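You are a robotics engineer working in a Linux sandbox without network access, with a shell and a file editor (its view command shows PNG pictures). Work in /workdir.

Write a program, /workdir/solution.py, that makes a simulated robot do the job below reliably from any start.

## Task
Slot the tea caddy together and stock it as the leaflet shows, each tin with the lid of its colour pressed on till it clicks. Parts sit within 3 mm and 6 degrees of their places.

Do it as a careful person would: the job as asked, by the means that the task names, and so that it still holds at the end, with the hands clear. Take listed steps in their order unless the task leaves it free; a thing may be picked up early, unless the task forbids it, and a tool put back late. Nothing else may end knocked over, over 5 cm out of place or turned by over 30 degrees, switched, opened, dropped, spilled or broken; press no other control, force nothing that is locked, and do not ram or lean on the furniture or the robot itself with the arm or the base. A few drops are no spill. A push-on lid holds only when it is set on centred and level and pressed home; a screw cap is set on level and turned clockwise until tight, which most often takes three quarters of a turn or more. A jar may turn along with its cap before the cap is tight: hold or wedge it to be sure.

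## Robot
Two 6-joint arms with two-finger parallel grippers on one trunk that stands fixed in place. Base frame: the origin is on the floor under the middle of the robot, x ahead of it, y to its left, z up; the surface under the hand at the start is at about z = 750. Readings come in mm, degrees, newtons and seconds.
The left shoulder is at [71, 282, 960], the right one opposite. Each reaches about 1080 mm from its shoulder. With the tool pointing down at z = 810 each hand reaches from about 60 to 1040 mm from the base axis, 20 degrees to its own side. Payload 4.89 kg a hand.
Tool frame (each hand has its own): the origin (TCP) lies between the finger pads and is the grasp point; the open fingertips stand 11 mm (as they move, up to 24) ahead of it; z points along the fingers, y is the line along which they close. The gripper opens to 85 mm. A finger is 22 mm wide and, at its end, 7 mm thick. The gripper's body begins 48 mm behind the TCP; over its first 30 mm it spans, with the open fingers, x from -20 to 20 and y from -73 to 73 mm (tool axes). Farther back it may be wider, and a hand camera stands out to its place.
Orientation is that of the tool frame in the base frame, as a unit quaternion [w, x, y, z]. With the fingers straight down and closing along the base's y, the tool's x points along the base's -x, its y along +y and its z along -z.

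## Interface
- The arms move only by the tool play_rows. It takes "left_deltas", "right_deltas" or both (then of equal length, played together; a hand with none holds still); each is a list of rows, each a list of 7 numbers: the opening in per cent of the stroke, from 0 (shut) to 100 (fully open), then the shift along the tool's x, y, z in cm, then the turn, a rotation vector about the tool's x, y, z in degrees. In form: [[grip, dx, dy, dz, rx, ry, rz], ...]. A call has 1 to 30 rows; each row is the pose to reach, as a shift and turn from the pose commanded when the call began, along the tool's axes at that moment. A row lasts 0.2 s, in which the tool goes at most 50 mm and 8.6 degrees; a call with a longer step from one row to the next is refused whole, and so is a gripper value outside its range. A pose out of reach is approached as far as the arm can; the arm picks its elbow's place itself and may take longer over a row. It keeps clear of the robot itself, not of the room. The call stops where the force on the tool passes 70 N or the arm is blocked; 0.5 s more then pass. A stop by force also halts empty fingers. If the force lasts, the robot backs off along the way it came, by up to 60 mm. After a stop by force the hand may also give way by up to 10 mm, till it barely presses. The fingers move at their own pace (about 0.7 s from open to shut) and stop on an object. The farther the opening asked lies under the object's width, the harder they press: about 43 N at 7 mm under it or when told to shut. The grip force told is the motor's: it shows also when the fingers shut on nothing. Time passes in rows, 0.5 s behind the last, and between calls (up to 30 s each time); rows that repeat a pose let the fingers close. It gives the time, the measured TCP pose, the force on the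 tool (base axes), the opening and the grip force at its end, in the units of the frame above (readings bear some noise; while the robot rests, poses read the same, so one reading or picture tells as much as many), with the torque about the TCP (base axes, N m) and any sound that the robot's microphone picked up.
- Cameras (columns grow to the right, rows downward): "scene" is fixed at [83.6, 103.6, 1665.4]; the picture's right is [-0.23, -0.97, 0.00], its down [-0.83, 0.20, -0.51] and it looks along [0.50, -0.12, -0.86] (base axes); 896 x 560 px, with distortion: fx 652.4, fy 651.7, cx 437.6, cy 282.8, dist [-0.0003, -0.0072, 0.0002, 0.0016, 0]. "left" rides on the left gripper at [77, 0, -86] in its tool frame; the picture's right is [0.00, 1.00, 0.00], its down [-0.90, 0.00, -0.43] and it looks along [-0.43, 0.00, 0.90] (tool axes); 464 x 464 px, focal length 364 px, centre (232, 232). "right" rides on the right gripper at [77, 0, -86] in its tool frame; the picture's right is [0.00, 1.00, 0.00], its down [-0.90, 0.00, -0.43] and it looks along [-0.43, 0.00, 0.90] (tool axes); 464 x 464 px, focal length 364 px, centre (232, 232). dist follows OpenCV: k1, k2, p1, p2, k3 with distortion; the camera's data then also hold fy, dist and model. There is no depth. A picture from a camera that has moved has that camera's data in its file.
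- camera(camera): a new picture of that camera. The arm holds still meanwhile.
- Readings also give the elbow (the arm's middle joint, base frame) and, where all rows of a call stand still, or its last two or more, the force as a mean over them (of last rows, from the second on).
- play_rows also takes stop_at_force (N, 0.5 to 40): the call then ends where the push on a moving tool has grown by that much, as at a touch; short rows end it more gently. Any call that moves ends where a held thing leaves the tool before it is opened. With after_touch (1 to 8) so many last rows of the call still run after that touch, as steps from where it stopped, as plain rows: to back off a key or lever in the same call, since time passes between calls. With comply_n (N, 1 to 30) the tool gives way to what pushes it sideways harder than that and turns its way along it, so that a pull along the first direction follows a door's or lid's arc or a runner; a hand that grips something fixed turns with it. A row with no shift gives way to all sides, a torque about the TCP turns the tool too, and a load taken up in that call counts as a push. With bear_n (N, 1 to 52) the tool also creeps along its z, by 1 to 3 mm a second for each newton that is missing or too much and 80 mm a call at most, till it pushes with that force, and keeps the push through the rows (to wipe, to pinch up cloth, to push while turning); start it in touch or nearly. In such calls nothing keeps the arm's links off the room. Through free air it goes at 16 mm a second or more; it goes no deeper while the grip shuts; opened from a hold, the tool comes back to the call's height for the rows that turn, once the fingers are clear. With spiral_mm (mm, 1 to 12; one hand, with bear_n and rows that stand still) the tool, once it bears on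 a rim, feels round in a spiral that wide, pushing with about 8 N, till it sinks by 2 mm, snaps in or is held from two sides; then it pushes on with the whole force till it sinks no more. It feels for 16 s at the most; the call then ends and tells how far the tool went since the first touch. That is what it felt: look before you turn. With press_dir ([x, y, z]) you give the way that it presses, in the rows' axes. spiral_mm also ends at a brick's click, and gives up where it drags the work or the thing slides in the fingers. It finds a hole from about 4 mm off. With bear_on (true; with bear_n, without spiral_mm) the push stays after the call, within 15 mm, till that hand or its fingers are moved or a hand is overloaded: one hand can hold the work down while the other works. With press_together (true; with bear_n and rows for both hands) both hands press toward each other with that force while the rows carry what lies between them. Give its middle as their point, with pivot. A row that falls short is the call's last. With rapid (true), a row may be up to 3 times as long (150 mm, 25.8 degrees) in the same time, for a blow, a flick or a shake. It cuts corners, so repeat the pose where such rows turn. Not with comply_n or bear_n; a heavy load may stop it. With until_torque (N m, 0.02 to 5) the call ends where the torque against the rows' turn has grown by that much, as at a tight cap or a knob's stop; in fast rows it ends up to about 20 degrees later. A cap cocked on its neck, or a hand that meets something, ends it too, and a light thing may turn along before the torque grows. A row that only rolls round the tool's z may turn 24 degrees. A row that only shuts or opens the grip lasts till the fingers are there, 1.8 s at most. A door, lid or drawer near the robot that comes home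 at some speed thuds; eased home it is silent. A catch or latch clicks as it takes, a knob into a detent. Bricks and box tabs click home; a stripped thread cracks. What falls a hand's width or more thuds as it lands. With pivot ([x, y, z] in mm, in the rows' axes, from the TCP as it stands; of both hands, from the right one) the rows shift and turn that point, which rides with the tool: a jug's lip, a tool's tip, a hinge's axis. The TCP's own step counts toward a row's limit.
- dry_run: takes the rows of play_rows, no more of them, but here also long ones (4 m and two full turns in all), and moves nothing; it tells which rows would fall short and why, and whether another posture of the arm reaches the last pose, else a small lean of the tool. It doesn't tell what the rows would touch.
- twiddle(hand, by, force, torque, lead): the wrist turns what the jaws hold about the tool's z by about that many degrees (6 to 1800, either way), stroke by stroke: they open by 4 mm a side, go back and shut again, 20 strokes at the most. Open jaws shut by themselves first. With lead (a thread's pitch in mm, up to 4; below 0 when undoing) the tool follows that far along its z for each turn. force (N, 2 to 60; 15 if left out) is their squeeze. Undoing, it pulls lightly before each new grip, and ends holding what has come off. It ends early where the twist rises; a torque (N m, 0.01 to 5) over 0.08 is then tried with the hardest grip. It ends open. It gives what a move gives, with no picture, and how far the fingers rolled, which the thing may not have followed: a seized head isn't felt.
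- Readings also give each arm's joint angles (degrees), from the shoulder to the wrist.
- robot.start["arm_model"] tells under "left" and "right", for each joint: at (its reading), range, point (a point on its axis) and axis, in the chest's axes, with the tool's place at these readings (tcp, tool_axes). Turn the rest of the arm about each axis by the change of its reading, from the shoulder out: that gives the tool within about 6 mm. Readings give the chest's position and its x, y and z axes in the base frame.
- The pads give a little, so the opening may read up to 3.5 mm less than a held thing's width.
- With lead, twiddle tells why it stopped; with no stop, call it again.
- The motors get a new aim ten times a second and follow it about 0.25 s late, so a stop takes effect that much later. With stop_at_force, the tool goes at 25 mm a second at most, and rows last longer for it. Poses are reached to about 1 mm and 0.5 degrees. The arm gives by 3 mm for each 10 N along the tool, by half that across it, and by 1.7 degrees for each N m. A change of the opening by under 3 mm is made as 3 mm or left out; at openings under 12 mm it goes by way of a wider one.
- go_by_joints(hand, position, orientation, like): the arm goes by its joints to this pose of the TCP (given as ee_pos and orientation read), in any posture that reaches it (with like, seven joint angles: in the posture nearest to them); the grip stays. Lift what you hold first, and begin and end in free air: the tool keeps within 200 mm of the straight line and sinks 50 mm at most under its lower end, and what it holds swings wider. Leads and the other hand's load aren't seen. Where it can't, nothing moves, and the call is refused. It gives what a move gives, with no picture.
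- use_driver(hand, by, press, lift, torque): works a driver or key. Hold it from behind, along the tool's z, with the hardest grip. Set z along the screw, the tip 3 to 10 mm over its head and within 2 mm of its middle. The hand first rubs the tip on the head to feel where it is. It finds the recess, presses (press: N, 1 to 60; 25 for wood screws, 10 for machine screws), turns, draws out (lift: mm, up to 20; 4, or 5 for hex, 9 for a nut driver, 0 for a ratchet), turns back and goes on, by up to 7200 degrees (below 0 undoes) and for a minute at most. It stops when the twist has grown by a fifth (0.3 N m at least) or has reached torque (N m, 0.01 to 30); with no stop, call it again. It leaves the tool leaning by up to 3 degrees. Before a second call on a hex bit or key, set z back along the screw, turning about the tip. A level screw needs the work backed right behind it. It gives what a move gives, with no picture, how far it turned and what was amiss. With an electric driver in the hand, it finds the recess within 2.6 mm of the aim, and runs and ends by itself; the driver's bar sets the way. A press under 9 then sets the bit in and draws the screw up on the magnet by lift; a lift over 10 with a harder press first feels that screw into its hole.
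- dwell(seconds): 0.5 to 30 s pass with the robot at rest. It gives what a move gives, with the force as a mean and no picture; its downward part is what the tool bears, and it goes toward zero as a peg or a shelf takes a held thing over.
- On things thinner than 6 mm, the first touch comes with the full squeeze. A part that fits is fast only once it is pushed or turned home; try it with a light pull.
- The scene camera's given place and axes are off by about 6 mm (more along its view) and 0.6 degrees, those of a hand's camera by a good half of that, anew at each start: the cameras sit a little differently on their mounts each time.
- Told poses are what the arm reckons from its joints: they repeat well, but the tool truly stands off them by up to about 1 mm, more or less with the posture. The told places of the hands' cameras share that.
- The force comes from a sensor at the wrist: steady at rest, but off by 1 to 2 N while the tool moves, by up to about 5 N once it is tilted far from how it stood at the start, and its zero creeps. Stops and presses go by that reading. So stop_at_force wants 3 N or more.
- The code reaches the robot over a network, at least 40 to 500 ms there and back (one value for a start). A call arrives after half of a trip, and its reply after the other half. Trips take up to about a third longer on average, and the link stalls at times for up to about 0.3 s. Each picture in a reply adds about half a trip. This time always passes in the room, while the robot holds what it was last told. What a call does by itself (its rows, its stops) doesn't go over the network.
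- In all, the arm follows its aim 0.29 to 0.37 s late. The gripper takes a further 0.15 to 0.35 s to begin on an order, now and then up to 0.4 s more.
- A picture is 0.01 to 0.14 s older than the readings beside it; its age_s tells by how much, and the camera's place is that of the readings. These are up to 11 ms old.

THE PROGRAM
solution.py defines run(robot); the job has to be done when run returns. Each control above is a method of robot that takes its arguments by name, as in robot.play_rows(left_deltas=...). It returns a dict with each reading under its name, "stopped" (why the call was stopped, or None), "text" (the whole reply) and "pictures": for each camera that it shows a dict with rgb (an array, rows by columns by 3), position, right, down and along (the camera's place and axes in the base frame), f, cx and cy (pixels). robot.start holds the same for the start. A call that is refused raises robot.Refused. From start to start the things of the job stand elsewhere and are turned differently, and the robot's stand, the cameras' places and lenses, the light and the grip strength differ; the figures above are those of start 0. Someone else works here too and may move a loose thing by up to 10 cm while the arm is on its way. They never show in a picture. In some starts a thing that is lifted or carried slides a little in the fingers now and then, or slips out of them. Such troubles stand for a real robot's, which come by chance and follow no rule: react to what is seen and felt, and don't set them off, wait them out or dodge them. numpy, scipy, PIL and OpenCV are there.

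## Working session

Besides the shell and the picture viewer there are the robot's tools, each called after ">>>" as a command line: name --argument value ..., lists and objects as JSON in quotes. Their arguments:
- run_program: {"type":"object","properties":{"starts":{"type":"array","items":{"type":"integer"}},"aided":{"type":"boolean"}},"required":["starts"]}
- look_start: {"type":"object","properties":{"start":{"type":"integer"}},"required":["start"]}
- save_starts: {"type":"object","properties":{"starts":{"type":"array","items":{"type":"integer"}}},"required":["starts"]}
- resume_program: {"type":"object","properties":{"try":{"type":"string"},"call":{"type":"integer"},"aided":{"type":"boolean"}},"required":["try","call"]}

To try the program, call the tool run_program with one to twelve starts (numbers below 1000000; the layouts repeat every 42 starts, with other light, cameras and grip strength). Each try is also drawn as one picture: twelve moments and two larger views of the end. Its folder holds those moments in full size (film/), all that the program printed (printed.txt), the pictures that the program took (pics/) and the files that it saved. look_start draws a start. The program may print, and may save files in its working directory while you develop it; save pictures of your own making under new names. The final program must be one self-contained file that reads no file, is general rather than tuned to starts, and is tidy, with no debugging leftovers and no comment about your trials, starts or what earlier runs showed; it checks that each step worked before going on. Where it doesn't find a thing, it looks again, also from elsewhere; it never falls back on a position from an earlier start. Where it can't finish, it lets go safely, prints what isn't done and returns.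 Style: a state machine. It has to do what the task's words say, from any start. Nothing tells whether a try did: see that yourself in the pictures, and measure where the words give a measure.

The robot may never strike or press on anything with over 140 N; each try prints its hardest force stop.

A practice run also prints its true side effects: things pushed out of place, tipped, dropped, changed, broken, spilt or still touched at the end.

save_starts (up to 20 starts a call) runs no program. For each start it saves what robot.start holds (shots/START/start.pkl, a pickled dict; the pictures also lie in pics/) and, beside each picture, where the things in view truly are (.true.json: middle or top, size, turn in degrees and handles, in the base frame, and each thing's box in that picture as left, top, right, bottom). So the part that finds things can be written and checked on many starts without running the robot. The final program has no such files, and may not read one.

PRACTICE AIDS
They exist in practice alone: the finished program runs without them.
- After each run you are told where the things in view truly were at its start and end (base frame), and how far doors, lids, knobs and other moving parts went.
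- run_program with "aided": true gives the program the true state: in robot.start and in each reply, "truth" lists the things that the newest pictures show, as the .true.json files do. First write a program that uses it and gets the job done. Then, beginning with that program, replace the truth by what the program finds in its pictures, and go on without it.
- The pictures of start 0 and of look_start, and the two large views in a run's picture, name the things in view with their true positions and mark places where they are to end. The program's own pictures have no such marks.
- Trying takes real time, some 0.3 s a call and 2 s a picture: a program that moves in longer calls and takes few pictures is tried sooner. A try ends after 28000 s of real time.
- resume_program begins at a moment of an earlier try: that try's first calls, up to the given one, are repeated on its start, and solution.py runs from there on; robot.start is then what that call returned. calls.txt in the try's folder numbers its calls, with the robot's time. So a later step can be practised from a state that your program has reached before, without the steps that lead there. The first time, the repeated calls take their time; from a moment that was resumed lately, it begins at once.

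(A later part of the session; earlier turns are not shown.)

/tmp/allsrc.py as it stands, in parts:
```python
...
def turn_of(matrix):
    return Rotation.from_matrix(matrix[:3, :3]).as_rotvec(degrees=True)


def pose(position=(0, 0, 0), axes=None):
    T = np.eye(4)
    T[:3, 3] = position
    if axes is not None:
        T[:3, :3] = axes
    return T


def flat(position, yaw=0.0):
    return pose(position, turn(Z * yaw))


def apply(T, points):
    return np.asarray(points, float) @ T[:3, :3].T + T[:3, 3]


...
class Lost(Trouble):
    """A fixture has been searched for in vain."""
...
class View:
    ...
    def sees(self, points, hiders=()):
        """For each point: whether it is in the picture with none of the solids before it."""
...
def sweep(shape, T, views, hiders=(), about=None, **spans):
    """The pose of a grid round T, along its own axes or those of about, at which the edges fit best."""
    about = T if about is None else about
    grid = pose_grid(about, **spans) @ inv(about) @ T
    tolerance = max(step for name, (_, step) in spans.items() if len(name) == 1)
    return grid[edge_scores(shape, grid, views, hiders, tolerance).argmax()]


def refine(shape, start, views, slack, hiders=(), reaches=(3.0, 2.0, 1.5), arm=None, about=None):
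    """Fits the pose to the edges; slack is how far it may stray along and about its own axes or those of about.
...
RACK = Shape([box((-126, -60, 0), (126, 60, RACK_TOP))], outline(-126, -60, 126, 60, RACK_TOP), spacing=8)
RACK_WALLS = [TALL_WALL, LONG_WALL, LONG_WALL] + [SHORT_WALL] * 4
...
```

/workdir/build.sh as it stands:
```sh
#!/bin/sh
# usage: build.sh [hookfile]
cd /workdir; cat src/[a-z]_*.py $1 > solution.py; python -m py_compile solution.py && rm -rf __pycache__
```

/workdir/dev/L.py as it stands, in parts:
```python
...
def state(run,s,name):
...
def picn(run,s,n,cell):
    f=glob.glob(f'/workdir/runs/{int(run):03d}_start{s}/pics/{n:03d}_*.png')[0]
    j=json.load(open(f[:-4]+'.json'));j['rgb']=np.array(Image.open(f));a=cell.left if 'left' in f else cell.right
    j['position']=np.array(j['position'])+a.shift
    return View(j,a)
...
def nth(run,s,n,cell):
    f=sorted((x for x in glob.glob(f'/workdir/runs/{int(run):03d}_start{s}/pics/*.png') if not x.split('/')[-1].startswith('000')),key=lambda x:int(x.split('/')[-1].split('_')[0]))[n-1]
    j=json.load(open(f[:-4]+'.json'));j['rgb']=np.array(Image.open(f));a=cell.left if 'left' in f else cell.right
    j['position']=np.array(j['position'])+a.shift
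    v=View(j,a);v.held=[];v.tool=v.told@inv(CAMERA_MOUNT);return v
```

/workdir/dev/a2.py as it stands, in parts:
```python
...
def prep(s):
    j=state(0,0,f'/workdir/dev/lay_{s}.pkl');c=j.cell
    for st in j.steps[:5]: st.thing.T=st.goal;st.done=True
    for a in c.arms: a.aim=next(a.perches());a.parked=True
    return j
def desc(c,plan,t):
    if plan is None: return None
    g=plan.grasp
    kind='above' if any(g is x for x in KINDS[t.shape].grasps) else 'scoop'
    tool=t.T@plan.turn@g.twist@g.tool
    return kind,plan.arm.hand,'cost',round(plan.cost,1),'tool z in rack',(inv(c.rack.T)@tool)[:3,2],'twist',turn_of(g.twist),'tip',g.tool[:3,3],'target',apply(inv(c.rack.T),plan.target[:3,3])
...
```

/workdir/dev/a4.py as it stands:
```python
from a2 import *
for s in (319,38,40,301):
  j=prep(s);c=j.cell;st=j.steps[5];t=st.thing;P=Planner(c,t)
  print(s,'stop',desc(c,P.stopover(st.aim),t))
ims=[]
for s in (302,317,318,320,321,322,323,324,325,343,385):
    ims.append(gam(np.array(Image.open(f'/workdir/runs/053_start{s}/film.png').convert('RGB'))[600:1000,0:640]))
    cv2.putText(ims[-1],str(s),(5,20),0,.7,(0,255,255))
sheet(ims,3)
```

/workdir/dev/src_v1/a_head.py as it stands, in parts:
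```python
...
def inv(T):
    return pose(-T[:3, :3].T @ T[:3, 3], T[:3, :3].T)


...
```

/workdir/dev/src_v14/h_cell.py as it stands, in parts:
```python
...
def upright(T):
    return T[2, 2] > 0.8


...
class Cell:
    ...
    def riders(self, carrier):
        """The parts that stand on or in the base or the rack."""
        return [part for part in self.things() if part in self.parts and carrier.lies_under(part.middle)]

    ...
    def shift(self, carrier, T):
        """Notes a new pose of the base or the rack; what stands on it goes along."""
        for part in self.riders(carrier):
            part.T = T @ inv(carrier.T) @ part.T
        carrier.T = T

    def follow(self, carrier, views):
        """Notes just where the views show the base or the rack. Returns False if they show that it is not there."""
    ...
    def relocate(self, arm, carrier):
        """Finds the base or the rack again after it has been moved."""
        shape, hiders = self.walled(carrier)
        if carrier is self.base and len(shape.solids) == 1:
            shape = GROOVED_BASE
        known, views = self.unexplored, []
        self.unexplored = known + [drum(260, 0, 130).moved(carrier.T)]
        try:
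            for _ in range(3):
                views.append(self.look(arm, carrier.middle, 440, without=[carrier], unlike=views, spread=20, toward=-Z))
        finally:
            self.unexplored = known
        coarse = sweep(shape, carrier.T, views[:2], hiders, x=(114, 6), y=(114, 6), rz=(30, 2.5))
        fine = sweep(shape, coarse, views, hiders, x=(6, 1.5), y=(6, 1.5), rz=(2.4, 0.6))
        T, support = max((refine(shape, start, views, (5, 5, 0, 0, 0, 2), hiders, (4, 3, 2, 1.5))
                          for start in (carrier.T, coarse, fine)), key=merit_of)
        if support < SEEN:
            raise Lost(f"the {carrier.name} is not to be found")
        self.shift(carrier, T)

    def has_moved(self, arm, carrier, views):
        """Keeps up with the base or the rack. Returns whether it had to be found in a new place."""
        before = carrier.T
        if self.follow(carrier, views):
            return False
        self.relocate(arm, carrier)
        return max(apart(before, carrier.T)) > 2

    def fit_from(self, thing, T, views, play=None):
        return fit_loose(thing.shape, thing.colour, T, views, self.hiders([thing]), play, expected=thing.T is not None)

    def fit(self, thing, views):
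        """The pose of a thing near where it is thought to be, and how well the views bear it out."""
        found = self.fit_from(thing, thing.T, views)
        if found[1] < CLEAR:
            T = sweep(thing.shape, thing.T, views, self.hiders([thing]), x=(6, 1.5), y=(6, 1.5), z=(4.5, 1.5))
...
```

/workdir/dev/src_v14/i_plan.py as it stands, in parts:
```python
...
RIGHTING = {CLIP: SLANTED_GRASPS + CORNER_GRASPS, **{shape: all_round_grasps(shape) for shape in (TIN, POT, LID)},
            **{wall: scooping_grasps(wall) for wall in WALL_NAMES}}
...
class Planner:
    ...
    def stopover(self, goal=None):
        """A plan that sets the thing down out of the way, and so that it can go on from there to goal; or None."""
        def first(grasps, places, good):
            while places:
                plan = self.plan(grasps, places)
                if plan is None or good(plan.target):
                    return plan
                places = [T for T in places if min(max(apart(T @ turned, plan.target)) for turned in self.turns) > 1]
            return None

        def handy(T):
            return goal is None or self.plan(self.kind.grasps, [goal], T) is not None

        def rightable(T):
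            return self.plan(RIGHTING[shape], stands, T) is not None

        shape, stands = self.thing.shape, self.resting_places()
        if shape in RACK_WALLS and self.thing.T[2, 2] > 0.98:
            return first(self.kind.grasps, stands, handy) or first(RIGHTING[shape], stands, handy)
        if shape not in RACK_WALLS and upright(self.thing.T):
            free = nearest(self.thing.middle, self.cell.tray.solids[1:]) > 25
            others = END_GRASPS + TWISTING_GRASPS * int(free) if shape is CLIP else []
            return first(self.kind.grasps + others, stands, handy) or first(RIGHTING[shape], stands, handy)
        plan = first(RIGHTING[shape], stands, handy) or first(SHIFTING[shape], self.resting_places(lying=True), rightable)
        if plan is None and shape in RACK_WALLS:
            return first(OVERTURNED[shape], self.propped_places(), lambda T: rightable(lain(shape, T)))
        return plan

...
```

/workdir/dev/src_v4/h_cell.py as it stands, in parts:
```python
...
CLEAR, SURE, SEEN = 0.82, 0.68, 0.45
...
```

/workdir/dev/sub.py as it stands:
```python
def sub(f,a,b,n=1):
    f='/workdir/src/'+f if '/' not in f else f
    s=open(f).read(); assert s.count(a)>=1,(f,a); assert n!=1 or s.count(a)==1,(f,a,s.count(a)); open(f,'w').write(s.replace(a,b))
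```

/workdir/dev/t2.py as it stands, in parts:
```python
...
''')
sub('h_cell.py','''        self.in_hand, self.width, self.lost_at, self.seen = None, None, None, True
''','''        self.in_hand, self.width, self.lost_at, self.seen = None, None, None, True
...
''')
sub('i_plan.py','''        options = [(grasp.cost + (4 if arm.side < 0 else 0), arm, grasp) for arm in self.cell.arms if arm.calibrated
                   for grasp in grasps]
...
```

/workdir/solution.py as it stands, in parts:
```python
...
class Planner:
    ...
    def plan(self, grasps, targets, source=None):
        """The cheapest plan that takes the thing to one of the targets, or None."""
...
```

```bash
cd /workdir/dev; cat > e1.py <<'E'
from sub import sub
sub('i_plan.py','''            return first(self.kind.grasps, stands, handy) or first(RIGHTING[shape], stands, handy)
        if shape not in RACK_WALLS and upright''','''            untwisted = [grasp for grasp in RIGHTING[shape] if not grasp.slack and self.thing.lost_at is not None]
            return first(self.kind.grasps, stands, handy) or first(untwisted, stands, handy)
        if shape not in RACK_WALLS and upright''')
sub('h_cell.py','''            raise Lost(f"the {carrier.name} is not to be found")
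        self.shift(carrier, T)
''','''            raise Lost(f"the {carrier.name} is not to be found")
        self.shift(carrier, T)
        if carrier is self.rack:
            self.fit_leaning(views)

    def fit_leaning(self, views):
        """Walls may have come to lean in the slots of a moved rack: fits the rack by itself, and then each wall in it."""
        rack, hiders = self.rack, self.hiders([self.rack])
        (_, support), (T, better) = (refine(RACK, start, views, (5, 5, 0, 0, 0, 2), hiders, (4, 3, 2, 1.5))
                                     for start in (rack.T, sweep(RACK, rack.T, views, hiders, x=(15, 1.5))))
        if better > max(support + 0.12, SEEN):
            self.shift(rack, T)
        for wall in self.riders(rack):
            if wall.shape in RACK_WALLS and wall.seen and upright(wall.T):
                leaning = sweep(wall.shape, wall.T, views, self.hiders([wall]), y=(0, 1.5), rx=(8, 1))
                T, merit = self.fit_from(wall, leaning, views)
                wall.T = T if merit > SURE else wall.T
''')
E
cat sub.py; python e1.py; diff -r ../src src_v14; grep -n "def pose_grid" -A10 ../src/*.py; grep -n "^SEEN\|SURE =\|SEEN," ../src/[a-g]*.py | head; grep -n "def fit_loose" -A32 ../src/*.py
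cat > a8.py <<'E'
from a2 import *
def show(c,R0):
    print('   rack',(inv(R0)@c.rack.T)[:2,3],[ (p.name[:4],np.r_[(inv(R0)@p.T)[:3,3],turn_of(flat((0,0,0),-90)@inv(R0)@p.T)[0]].round(1).tolist()) for p in c.riders(c.rack)])
for ns,x0,xl in (((227,229,232),0,-68),((239,241,243),-24.9,-82),((272,274,276),-14,0),((284,286,288),-38,-25),((299,301,303),-38,-25)):
    j=prep(319);c=j.cell;R0=c.rack.T.copy();t=j.steps[5].thing
    c.shift(c.rack,R0@pose(x0*X));t.T=R0@flat((xl,0,8),90);t.seen=False
    views=[picn(53,319,n,c) for n in ns]
    for v in views: v.held=[]
    it=iter(views);c.look=lambda *a,**k:next(it)
    t0=time.time();c.relocate(c.left,c.rack);print(ns,round(time.time()-t0,1));show(c,R0)
    print('   follow',[c.follow(c.rack,[v]) for v in views]);show(c,R0)
for run,s in ((53,319),(51,301),(49,38),(49,40)):
    j=state(0,0,f'/workdir/dev/lay_{s}.pkl');c=j.cell;R0=c.rack.T.copy()
    vs=[nth(run,s,n,c) for n in range(2,18)]
    vs=[v for v in vs if v.sees(apply(R0,RACK.skin),[]).mean()>.7][-3:]
    print(s,len(vs));c.fit_leaning(vs);show(c,R0)
E
python a8.py; python a4.py
```

```text
def sub(f,a,b,n=1):
    f='/workdir/src/'+f if '/' not in f else f
    s=open(f).read(); assert s.count(a)>=1,(f,a); assert n!=1 or s.count(a)==1,(f,a,s.count(a)); open(f,'w').write(s.replace(a,b))
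diff -r ../src/h_cell.py src_v14/h_cell.py
226,240d225
<         if carrier is self.rack:
<             self.fit_leaning(views)
< 
<     def fit_leaning(self, views):
<         """Walls may have come to lean in the slots of a moved rack: fits the rack by itself, and then each wall in it."""
<         rack, hiders = self.rack, self.hiders([self.rack])
<         (_, support), (T, better) = (refine(RACK, start, views, (5, 5, 0, 0, 0, 2), hiders, (4, 3, 2, 1.5))
<                                      for start in (rack.T, sweep(RACK, rack.T, views, hiders, x=(15, 1.5))))
<         if better > max(support + 0.12, SEEN):
<             self.shift(rack, T)
<         for wall in self.riders(rack):
<             if wall.shape in RACK_WALLS and wall.seen and upright(wall.T):
<                 leaning = sweep(wall.shape, wall.T, views, self.hiders([wall]), y=(0, 1.5), rx=(8, 1))
<                 T, merit = self.fit_from(wall, leaning, views)
<                 wall.T = T if merit > SURE else wall.T
diff -r ../src/i_plan.py src_v14/i_plan.py
263,264c263
<             untwisted = [grasp for grasp in RIGHTING[shape] if not grasp.slack and self.thing.lost_at is not None]
<             return first(self.kind.grasps, stands, handy) or first(untwisted, stands, handy)
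---
>             return first(self.kind.grasps, stands, handy) or first(RIGHTING[shape], stands, handy)
../src/d_view.py:230:def pose_grid(T, **spans):
../src/d_view.py-231-    """Poses round T; each of x, y, z, rx, ry, rz that is given as (half range, step) is varied."""
../src/d_view.py-232-    names = ("x", "y", "z", "rx", "ry", "rz")
../src/d_view.py-233-    values = [np.arange(-round(spans[n][0] / spans[n][1]), round(spans[n][0] / spans[n][1]) + 1) * spans[n][1]
../src/d_view.py-234-              if n in spans else [0.0] for n in names]
../src/d_view.py-235-    steps = np.stack(np.meshgrid(*values), -1).reshape(-1, 6)
../src/d_view.py-236-    grid = np.tile(np.eye(4), (len(steps), 1, 1))
../src/d_view.py-237-    grid[:, :3, :3], grid[:, :3, 3] = turn(steps[:, 3:]), steps[:, :3]
../src/d_view.py-238-    return T @ grid
../src/d_view.py-239-
../src/d_view.py-240-
../src/g_stock.py:94:def fit_loose(shape, colour, T, views, hiders, play=None, expected=False):
../src/g_stock.py-95-    """The pose fitted from near T, and a merit from 0 to 1 for how well edges and colour bear it out.
../src/g_stock.py-96-
../src/g_stock.py-97-    With play, the thing keeps its height and tilt; it may shift so far along its x and y and turn so far.
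../src/g_stock.py-98-    A thing that is expected there needs to show less of its colour than one that is searched for."""
../src/g_stock.py-99-    slack = (6, 6, 2, 5, 5, 0) if shape.solids[0].cylinder else (5, 5, 3, 8, 8, 8) if shape is CLIP else (3, 2, 2, 2, 1, 1)
../src/g_stock.py-100-    about = T
../src/g_stock.py-101-    if play is not None:
../src/g_stock.py-102-        yaw = play[2] if abs(T[2, 2]) < 0.8 else min(play[2], slack[5])
../src/g_stock.py-103-        slack, about = (*play[:2], 0.05, 0.05, 0.05, yaw), flat(T[:3, 3], heading(T[:3, 0]))
../src/g_stock.py-104-    T, support = refine(shape, T, views, slack, hiders, (3, 2.5, 2, 1.5), about=about)
../src/g_stock.py-105-    enough = 0.25 if expected else 0.42 if shape is CLIP else 0.55
../src/g_stock.py-106-    return T, support * min(1.0, colour_share(shape, T, colour, views, hiders, expected) / enough)
../src/g_stock.py-107-
../src/g_stock.py-108-
../src/g_stock.py-109-def fit_apart(shape, colour, T, views, known, alike):
../src/g_stock.py-110-    """Like fit_loose, but with no merit if the fit settles on one of the solids that look alike."""
../src/g_stock.py-111-    T, merit = fit_loose(shape, colour, T, views, known)
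../src/g_stock.py-112-    return T, merit * (nearest(apply(T, shape.solids[0].T[:3, 3]), alike) > 1.5)
../src/g_stock.py-113-
../src/g_stock.py-114-
../src/g_stock.py-115-def slot_contrast(shape, T, views, hiders):
../src/g_stock.py-116-    """How clearly the views show a slot along the underside of a clip at T; None if they do not show that face."""
../src/g_stock.py-117-    length, thickness, _ = shape.solids[0].half
../src/g_stock.py-118-    x, y = np.meshgrid(np.linspace(-0.75, 0.75, 12) * length, np.linspace(-0.65, 0.65, 13) * thickness)
../src/g_stock.py-119-    points = apply(T, np.stack([x, y, 0 * x], -1))
../src/g_stock.py-120-    contrasts = []
../src/g_stock.py-121-    for view in views:
../src/g_stock.py-122-        seen = view.sees(points.reshape(-1, 3), hiders).reshape(x.shape).all(0)
../src/g_stock.py-123-        if seen.sum() > 4 and angle_between(-T[:3, 2], view.eye - points[6, 6]) < 62:
../src/g_stock.py-124-            profile = np.median(lookup(view.smooth, view.project(points[:, seen])).sum(2), 1)
../src/g_stock.py-125-            bends = profile - np.linspace(profile[0], profile[-1], len(profile))
../src/g_stock.py-126-            contrasts.append(np.ptp(bends) / (profile.max() + 30))
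(227, 229, 232) 2.3
   rack [-14.49   0.17] [('tall', [-115.0, -0.0, 8.3, -6.6]), ('long', [-82.5, -0.0, 8.0, -0.0])]
   follow [np.True_, np.True_, np.True_]
   rack [-14.45   0.33] [('tall', [-114.9, 0.0, 8.3, -6.6]), ('long', [-82.4, 0.1, 8.0, -0.0])]
(239, 241, 243) 2.8
   rack [-14.45  -0.17] [('tall', [-114.9, -0.3, 8.0, -6.7]), ('long', [-71.6, -0.3, 8.0, -0.0])]
   follow [np.True_, np.True_, np.True_]
   rack [-14.35   0.01] [('tall', [-114.8, -0.2, 8.0, -6.7]), ('long', [-71.4, -0.1, 8.0, -0.0])]
(272, 274, 276) 2.3
   rack [-27.68   0.04] [('tall', [-128.3, -0.0, 8.2, -6.5]), ('long', [-13.7, 0.0, 8.0, -0.0])]
   follow [np.True_, np.True_, np.True_]
   rack [-27.71  -0.09] [('tall', [-128.3, -0.1, 8.2, -6.5]), ('long', [-13.7, -0.1, 8.0, -0.0])]
(284, 286, 288) 3.3
   rack [-27.57  -0.42] [('tall', [-128.1, -0.5, 8.7, -6.3]), ('long', [-14.6, -0.4, 8.0, -0.0])]
   follow [np.True_, np.True_, np.True_]
   rack [-27.63  -0.3 ] [('tall', [-128.1, -0.5, 8.7, -6.3]), ('long', [-14.6, -0.3, 8.0, -0.0])]
(299, 301, 303) 3.5
   rack [-27.75   0.02] [('tall', [-128.2, 0.1, 8.4, -6.6]), ('long', [-14.7, 0.0, 8.0, -0.0])]
   follow [np.True_, np.True_, np.True_]
   rack [-27.81   0.08] [('tall', [-128.3, 0.2, 8.4, -6.6]), ('long', [-14.8, 0.1, 8.0, -0.0])]
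319 3
   rack [0. 0.] [('tall', [-102.1, -0.0, 7.8, 0.1]), ('long', [-67.7, -0.1, 7.9, -0.4]), ('long', [-33.9, -0.1, 7.9, -0.1]), ('shor', [0.3, -0.0, 7.8, -0.0]), ('shor', [34.0, 0.0, 7.8, 0.2]), ('shor', [68.0, 0.0, 7.9, 0.1]), ('shor', [101.9, 0.1, 8.1, 0.1])]
301 3
   rack [-0.  0.] [('tall', [-101.8, 0.1, 8.3, -0.0]), ('long', [-67.9, 0.2, 8.7, -0.1]), ('long', [-34.0, 0.1, 8.7, -0.1]), ('shor', [-0.0, -0.1, 8.4, 0.0]), ('shor', [34.0, -0.1, 8.6, -0.3]), ('shor', [67.3, -0.0, 8.6, 0.3]), ('shor', [101.1, 0.0, 8.7, 0.1])]
38 3
   rack [-0.  0.] [('tall', [-102.0, 0.2, 8.5, 0.1]), ('long', [-68.1, 0.1, 8.5, 0.0]), ('long', [-34.0, 0.0, 8.4, -0.0]), ('shor', [-0.2, -0.1, 8.3, 0.2]), ('shor', [33.9, -0.0, 8.0, 0.1]), ('shor', [67.8, -0.1, 8.0, 0.2]), ('shor', [101.7, 0.0, 8.1, 0.2])]
40 3
   rack [-0.  0.] [('tall', [-102.0, 0.2, 8.3, 0.1]), ('long', [-68.0, 0.1, 8.6, -0.1]), ('long', [-34.1, 0.0, 8.5, 0.0]), ('shor', [-0.4, -0.1, 8.4, 0.2]), ('shor', [33.7, 0.1, 8.1, 0.2]), ('shor', [67.8, 0.1, 8.1, 0.1]), ('shor', [101.5, 0.0, 8.2, 0.1])]
319 stop None
38 stop None
40 stop None
301 stop None
```

```bash
cd /workdir/dev; export OMP_NUM_THREADS=1; (for s in 32 33 34 35; do python replay.py 49 $s >/dev/null 2>&1; done) & (for s in 36 37 39 41; do python replay.py 49 $s >/dev/null 2>&1; done); wait; cat > a9.py <<'E'
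from a2 import *
import os
for s in (32,33,34,35,36,37,38,39,40,41,319,301):
    if not os.path.exists(f'lay_{s}.pkl'): print(s,'no lay');continue
    j=prep(s);c=j.cell;st=j.step=j.steps[5];j.thing=st.thing;t0=time.time()
    seq=[];f=j.choose
    for i in range(8):
        n=f();seq.append(n.__name__+':'+j.thing.name)
        if n.__name__=='sight': f=j.choose
        elif n.__name__=='pick':
            seq.append(str(desc(c,j.plan,j.thing)[:2])+str(desc(c,j.plan,j.thing)[-1] if not j.final else 'final'))
            if j.final:
                j.thing.T=j.step.goal
                if j.step is j.steps[6]: break
                j.step=j.steps[6];j.thing=j.step.thing;f=j.choose
            else: j.thing.T=j.plan.target;j.thing=j.step.thing;f=j.choose
        else: f=n
    print(s,' '.join(seq),round(time.time()-t0,1))
E
python a9.py; cd ..; ./build.sh; python -c "import solution"; python -m pyflakes solution.py 2>&1 | head; awk 'length>130' solution.py | wc -l; cp -r src dev/src_v15
```

```text
32 make_room:long wall sight:tall wall pick:tall wall ('above', 'left')[34.  0.  8.] pick:long wall ('above', 'left')final pick:tall wall ('above', 'left')final 0.5
33 make_room:long wall sight:tall wall pick:tall wall ('above', 'left')[34.  0.  8.] pick:long wall ('above', 'left')final pick:tall wall ('above', 'left')final 0.6
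34 make_room:long wall sight:tall wall pick:tall wall ('above', 'left')[34.  0.  8.] pick:long wall ('above', 'left')final pick:tall wall ('above', 'left')final 0.6
35 make_room:long wall sight:tall wall pick:tall wall ('above', 'left')[34.  0.  8.] pick:long wall ('above', 'left')final pick:tall wall ('above', 'left')final 0.6
36 make_room:long wall sight:tall wall pick:tall wall ('above', 'left')[34.  0.  8.] pick:long wall ('above', 'left')final pick:tall wall ('above', 'left')final 0.6
37 make_room:long wall sight:tall wall pick:tall wall ('above', 'left')[34. -0.  8.] pick:long wall ('above', 'left')final pick:tall wall ('above', 'left')final 0.5
38 make_room:long wall sight:tall wall pick:tall wall ('above', 'left')[34.  0.  8.] pick:long wall ('above', 'left')final pick:tall wall ('above', 'left')final 0.6
39 make_room:long wall sight:tall wall pick:tall wall ('above', 'left')[34. -0.  8.] pick:long wall ('above', 'left')final pick:tall wall ('above', 'left')final 0.4
40 make_room:long wall sight:tall wall pick:tall wall ('above', 'left')[34.  0.  8.] pick:long wall ('above', 'left')final pick:tall wall ('above', 'left')final 0.4
41 make_room:long wall sight:tall wall pick:tall wall ('above', 'left')[34.  0.  8.] pick:long wall ('above', 'left')final pick:tall wall ('above', 'left')final 0.4
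319 make_room:long wall sight:tall wall pick:tall wall ('above', 'left')[34.  0.  8.] pick:long wall ('above', 'left')final pick:tall wall ('above', 'left')final 0.4
301 make_room:long wall sight:tall wall pick:tall wall ('above', 'left')[34.  0.  8.] pick:long wall ('above', 'left')final pick:tall wall ('above', 'left')final 0.4
python3.13: No module named pyflakes
0
```

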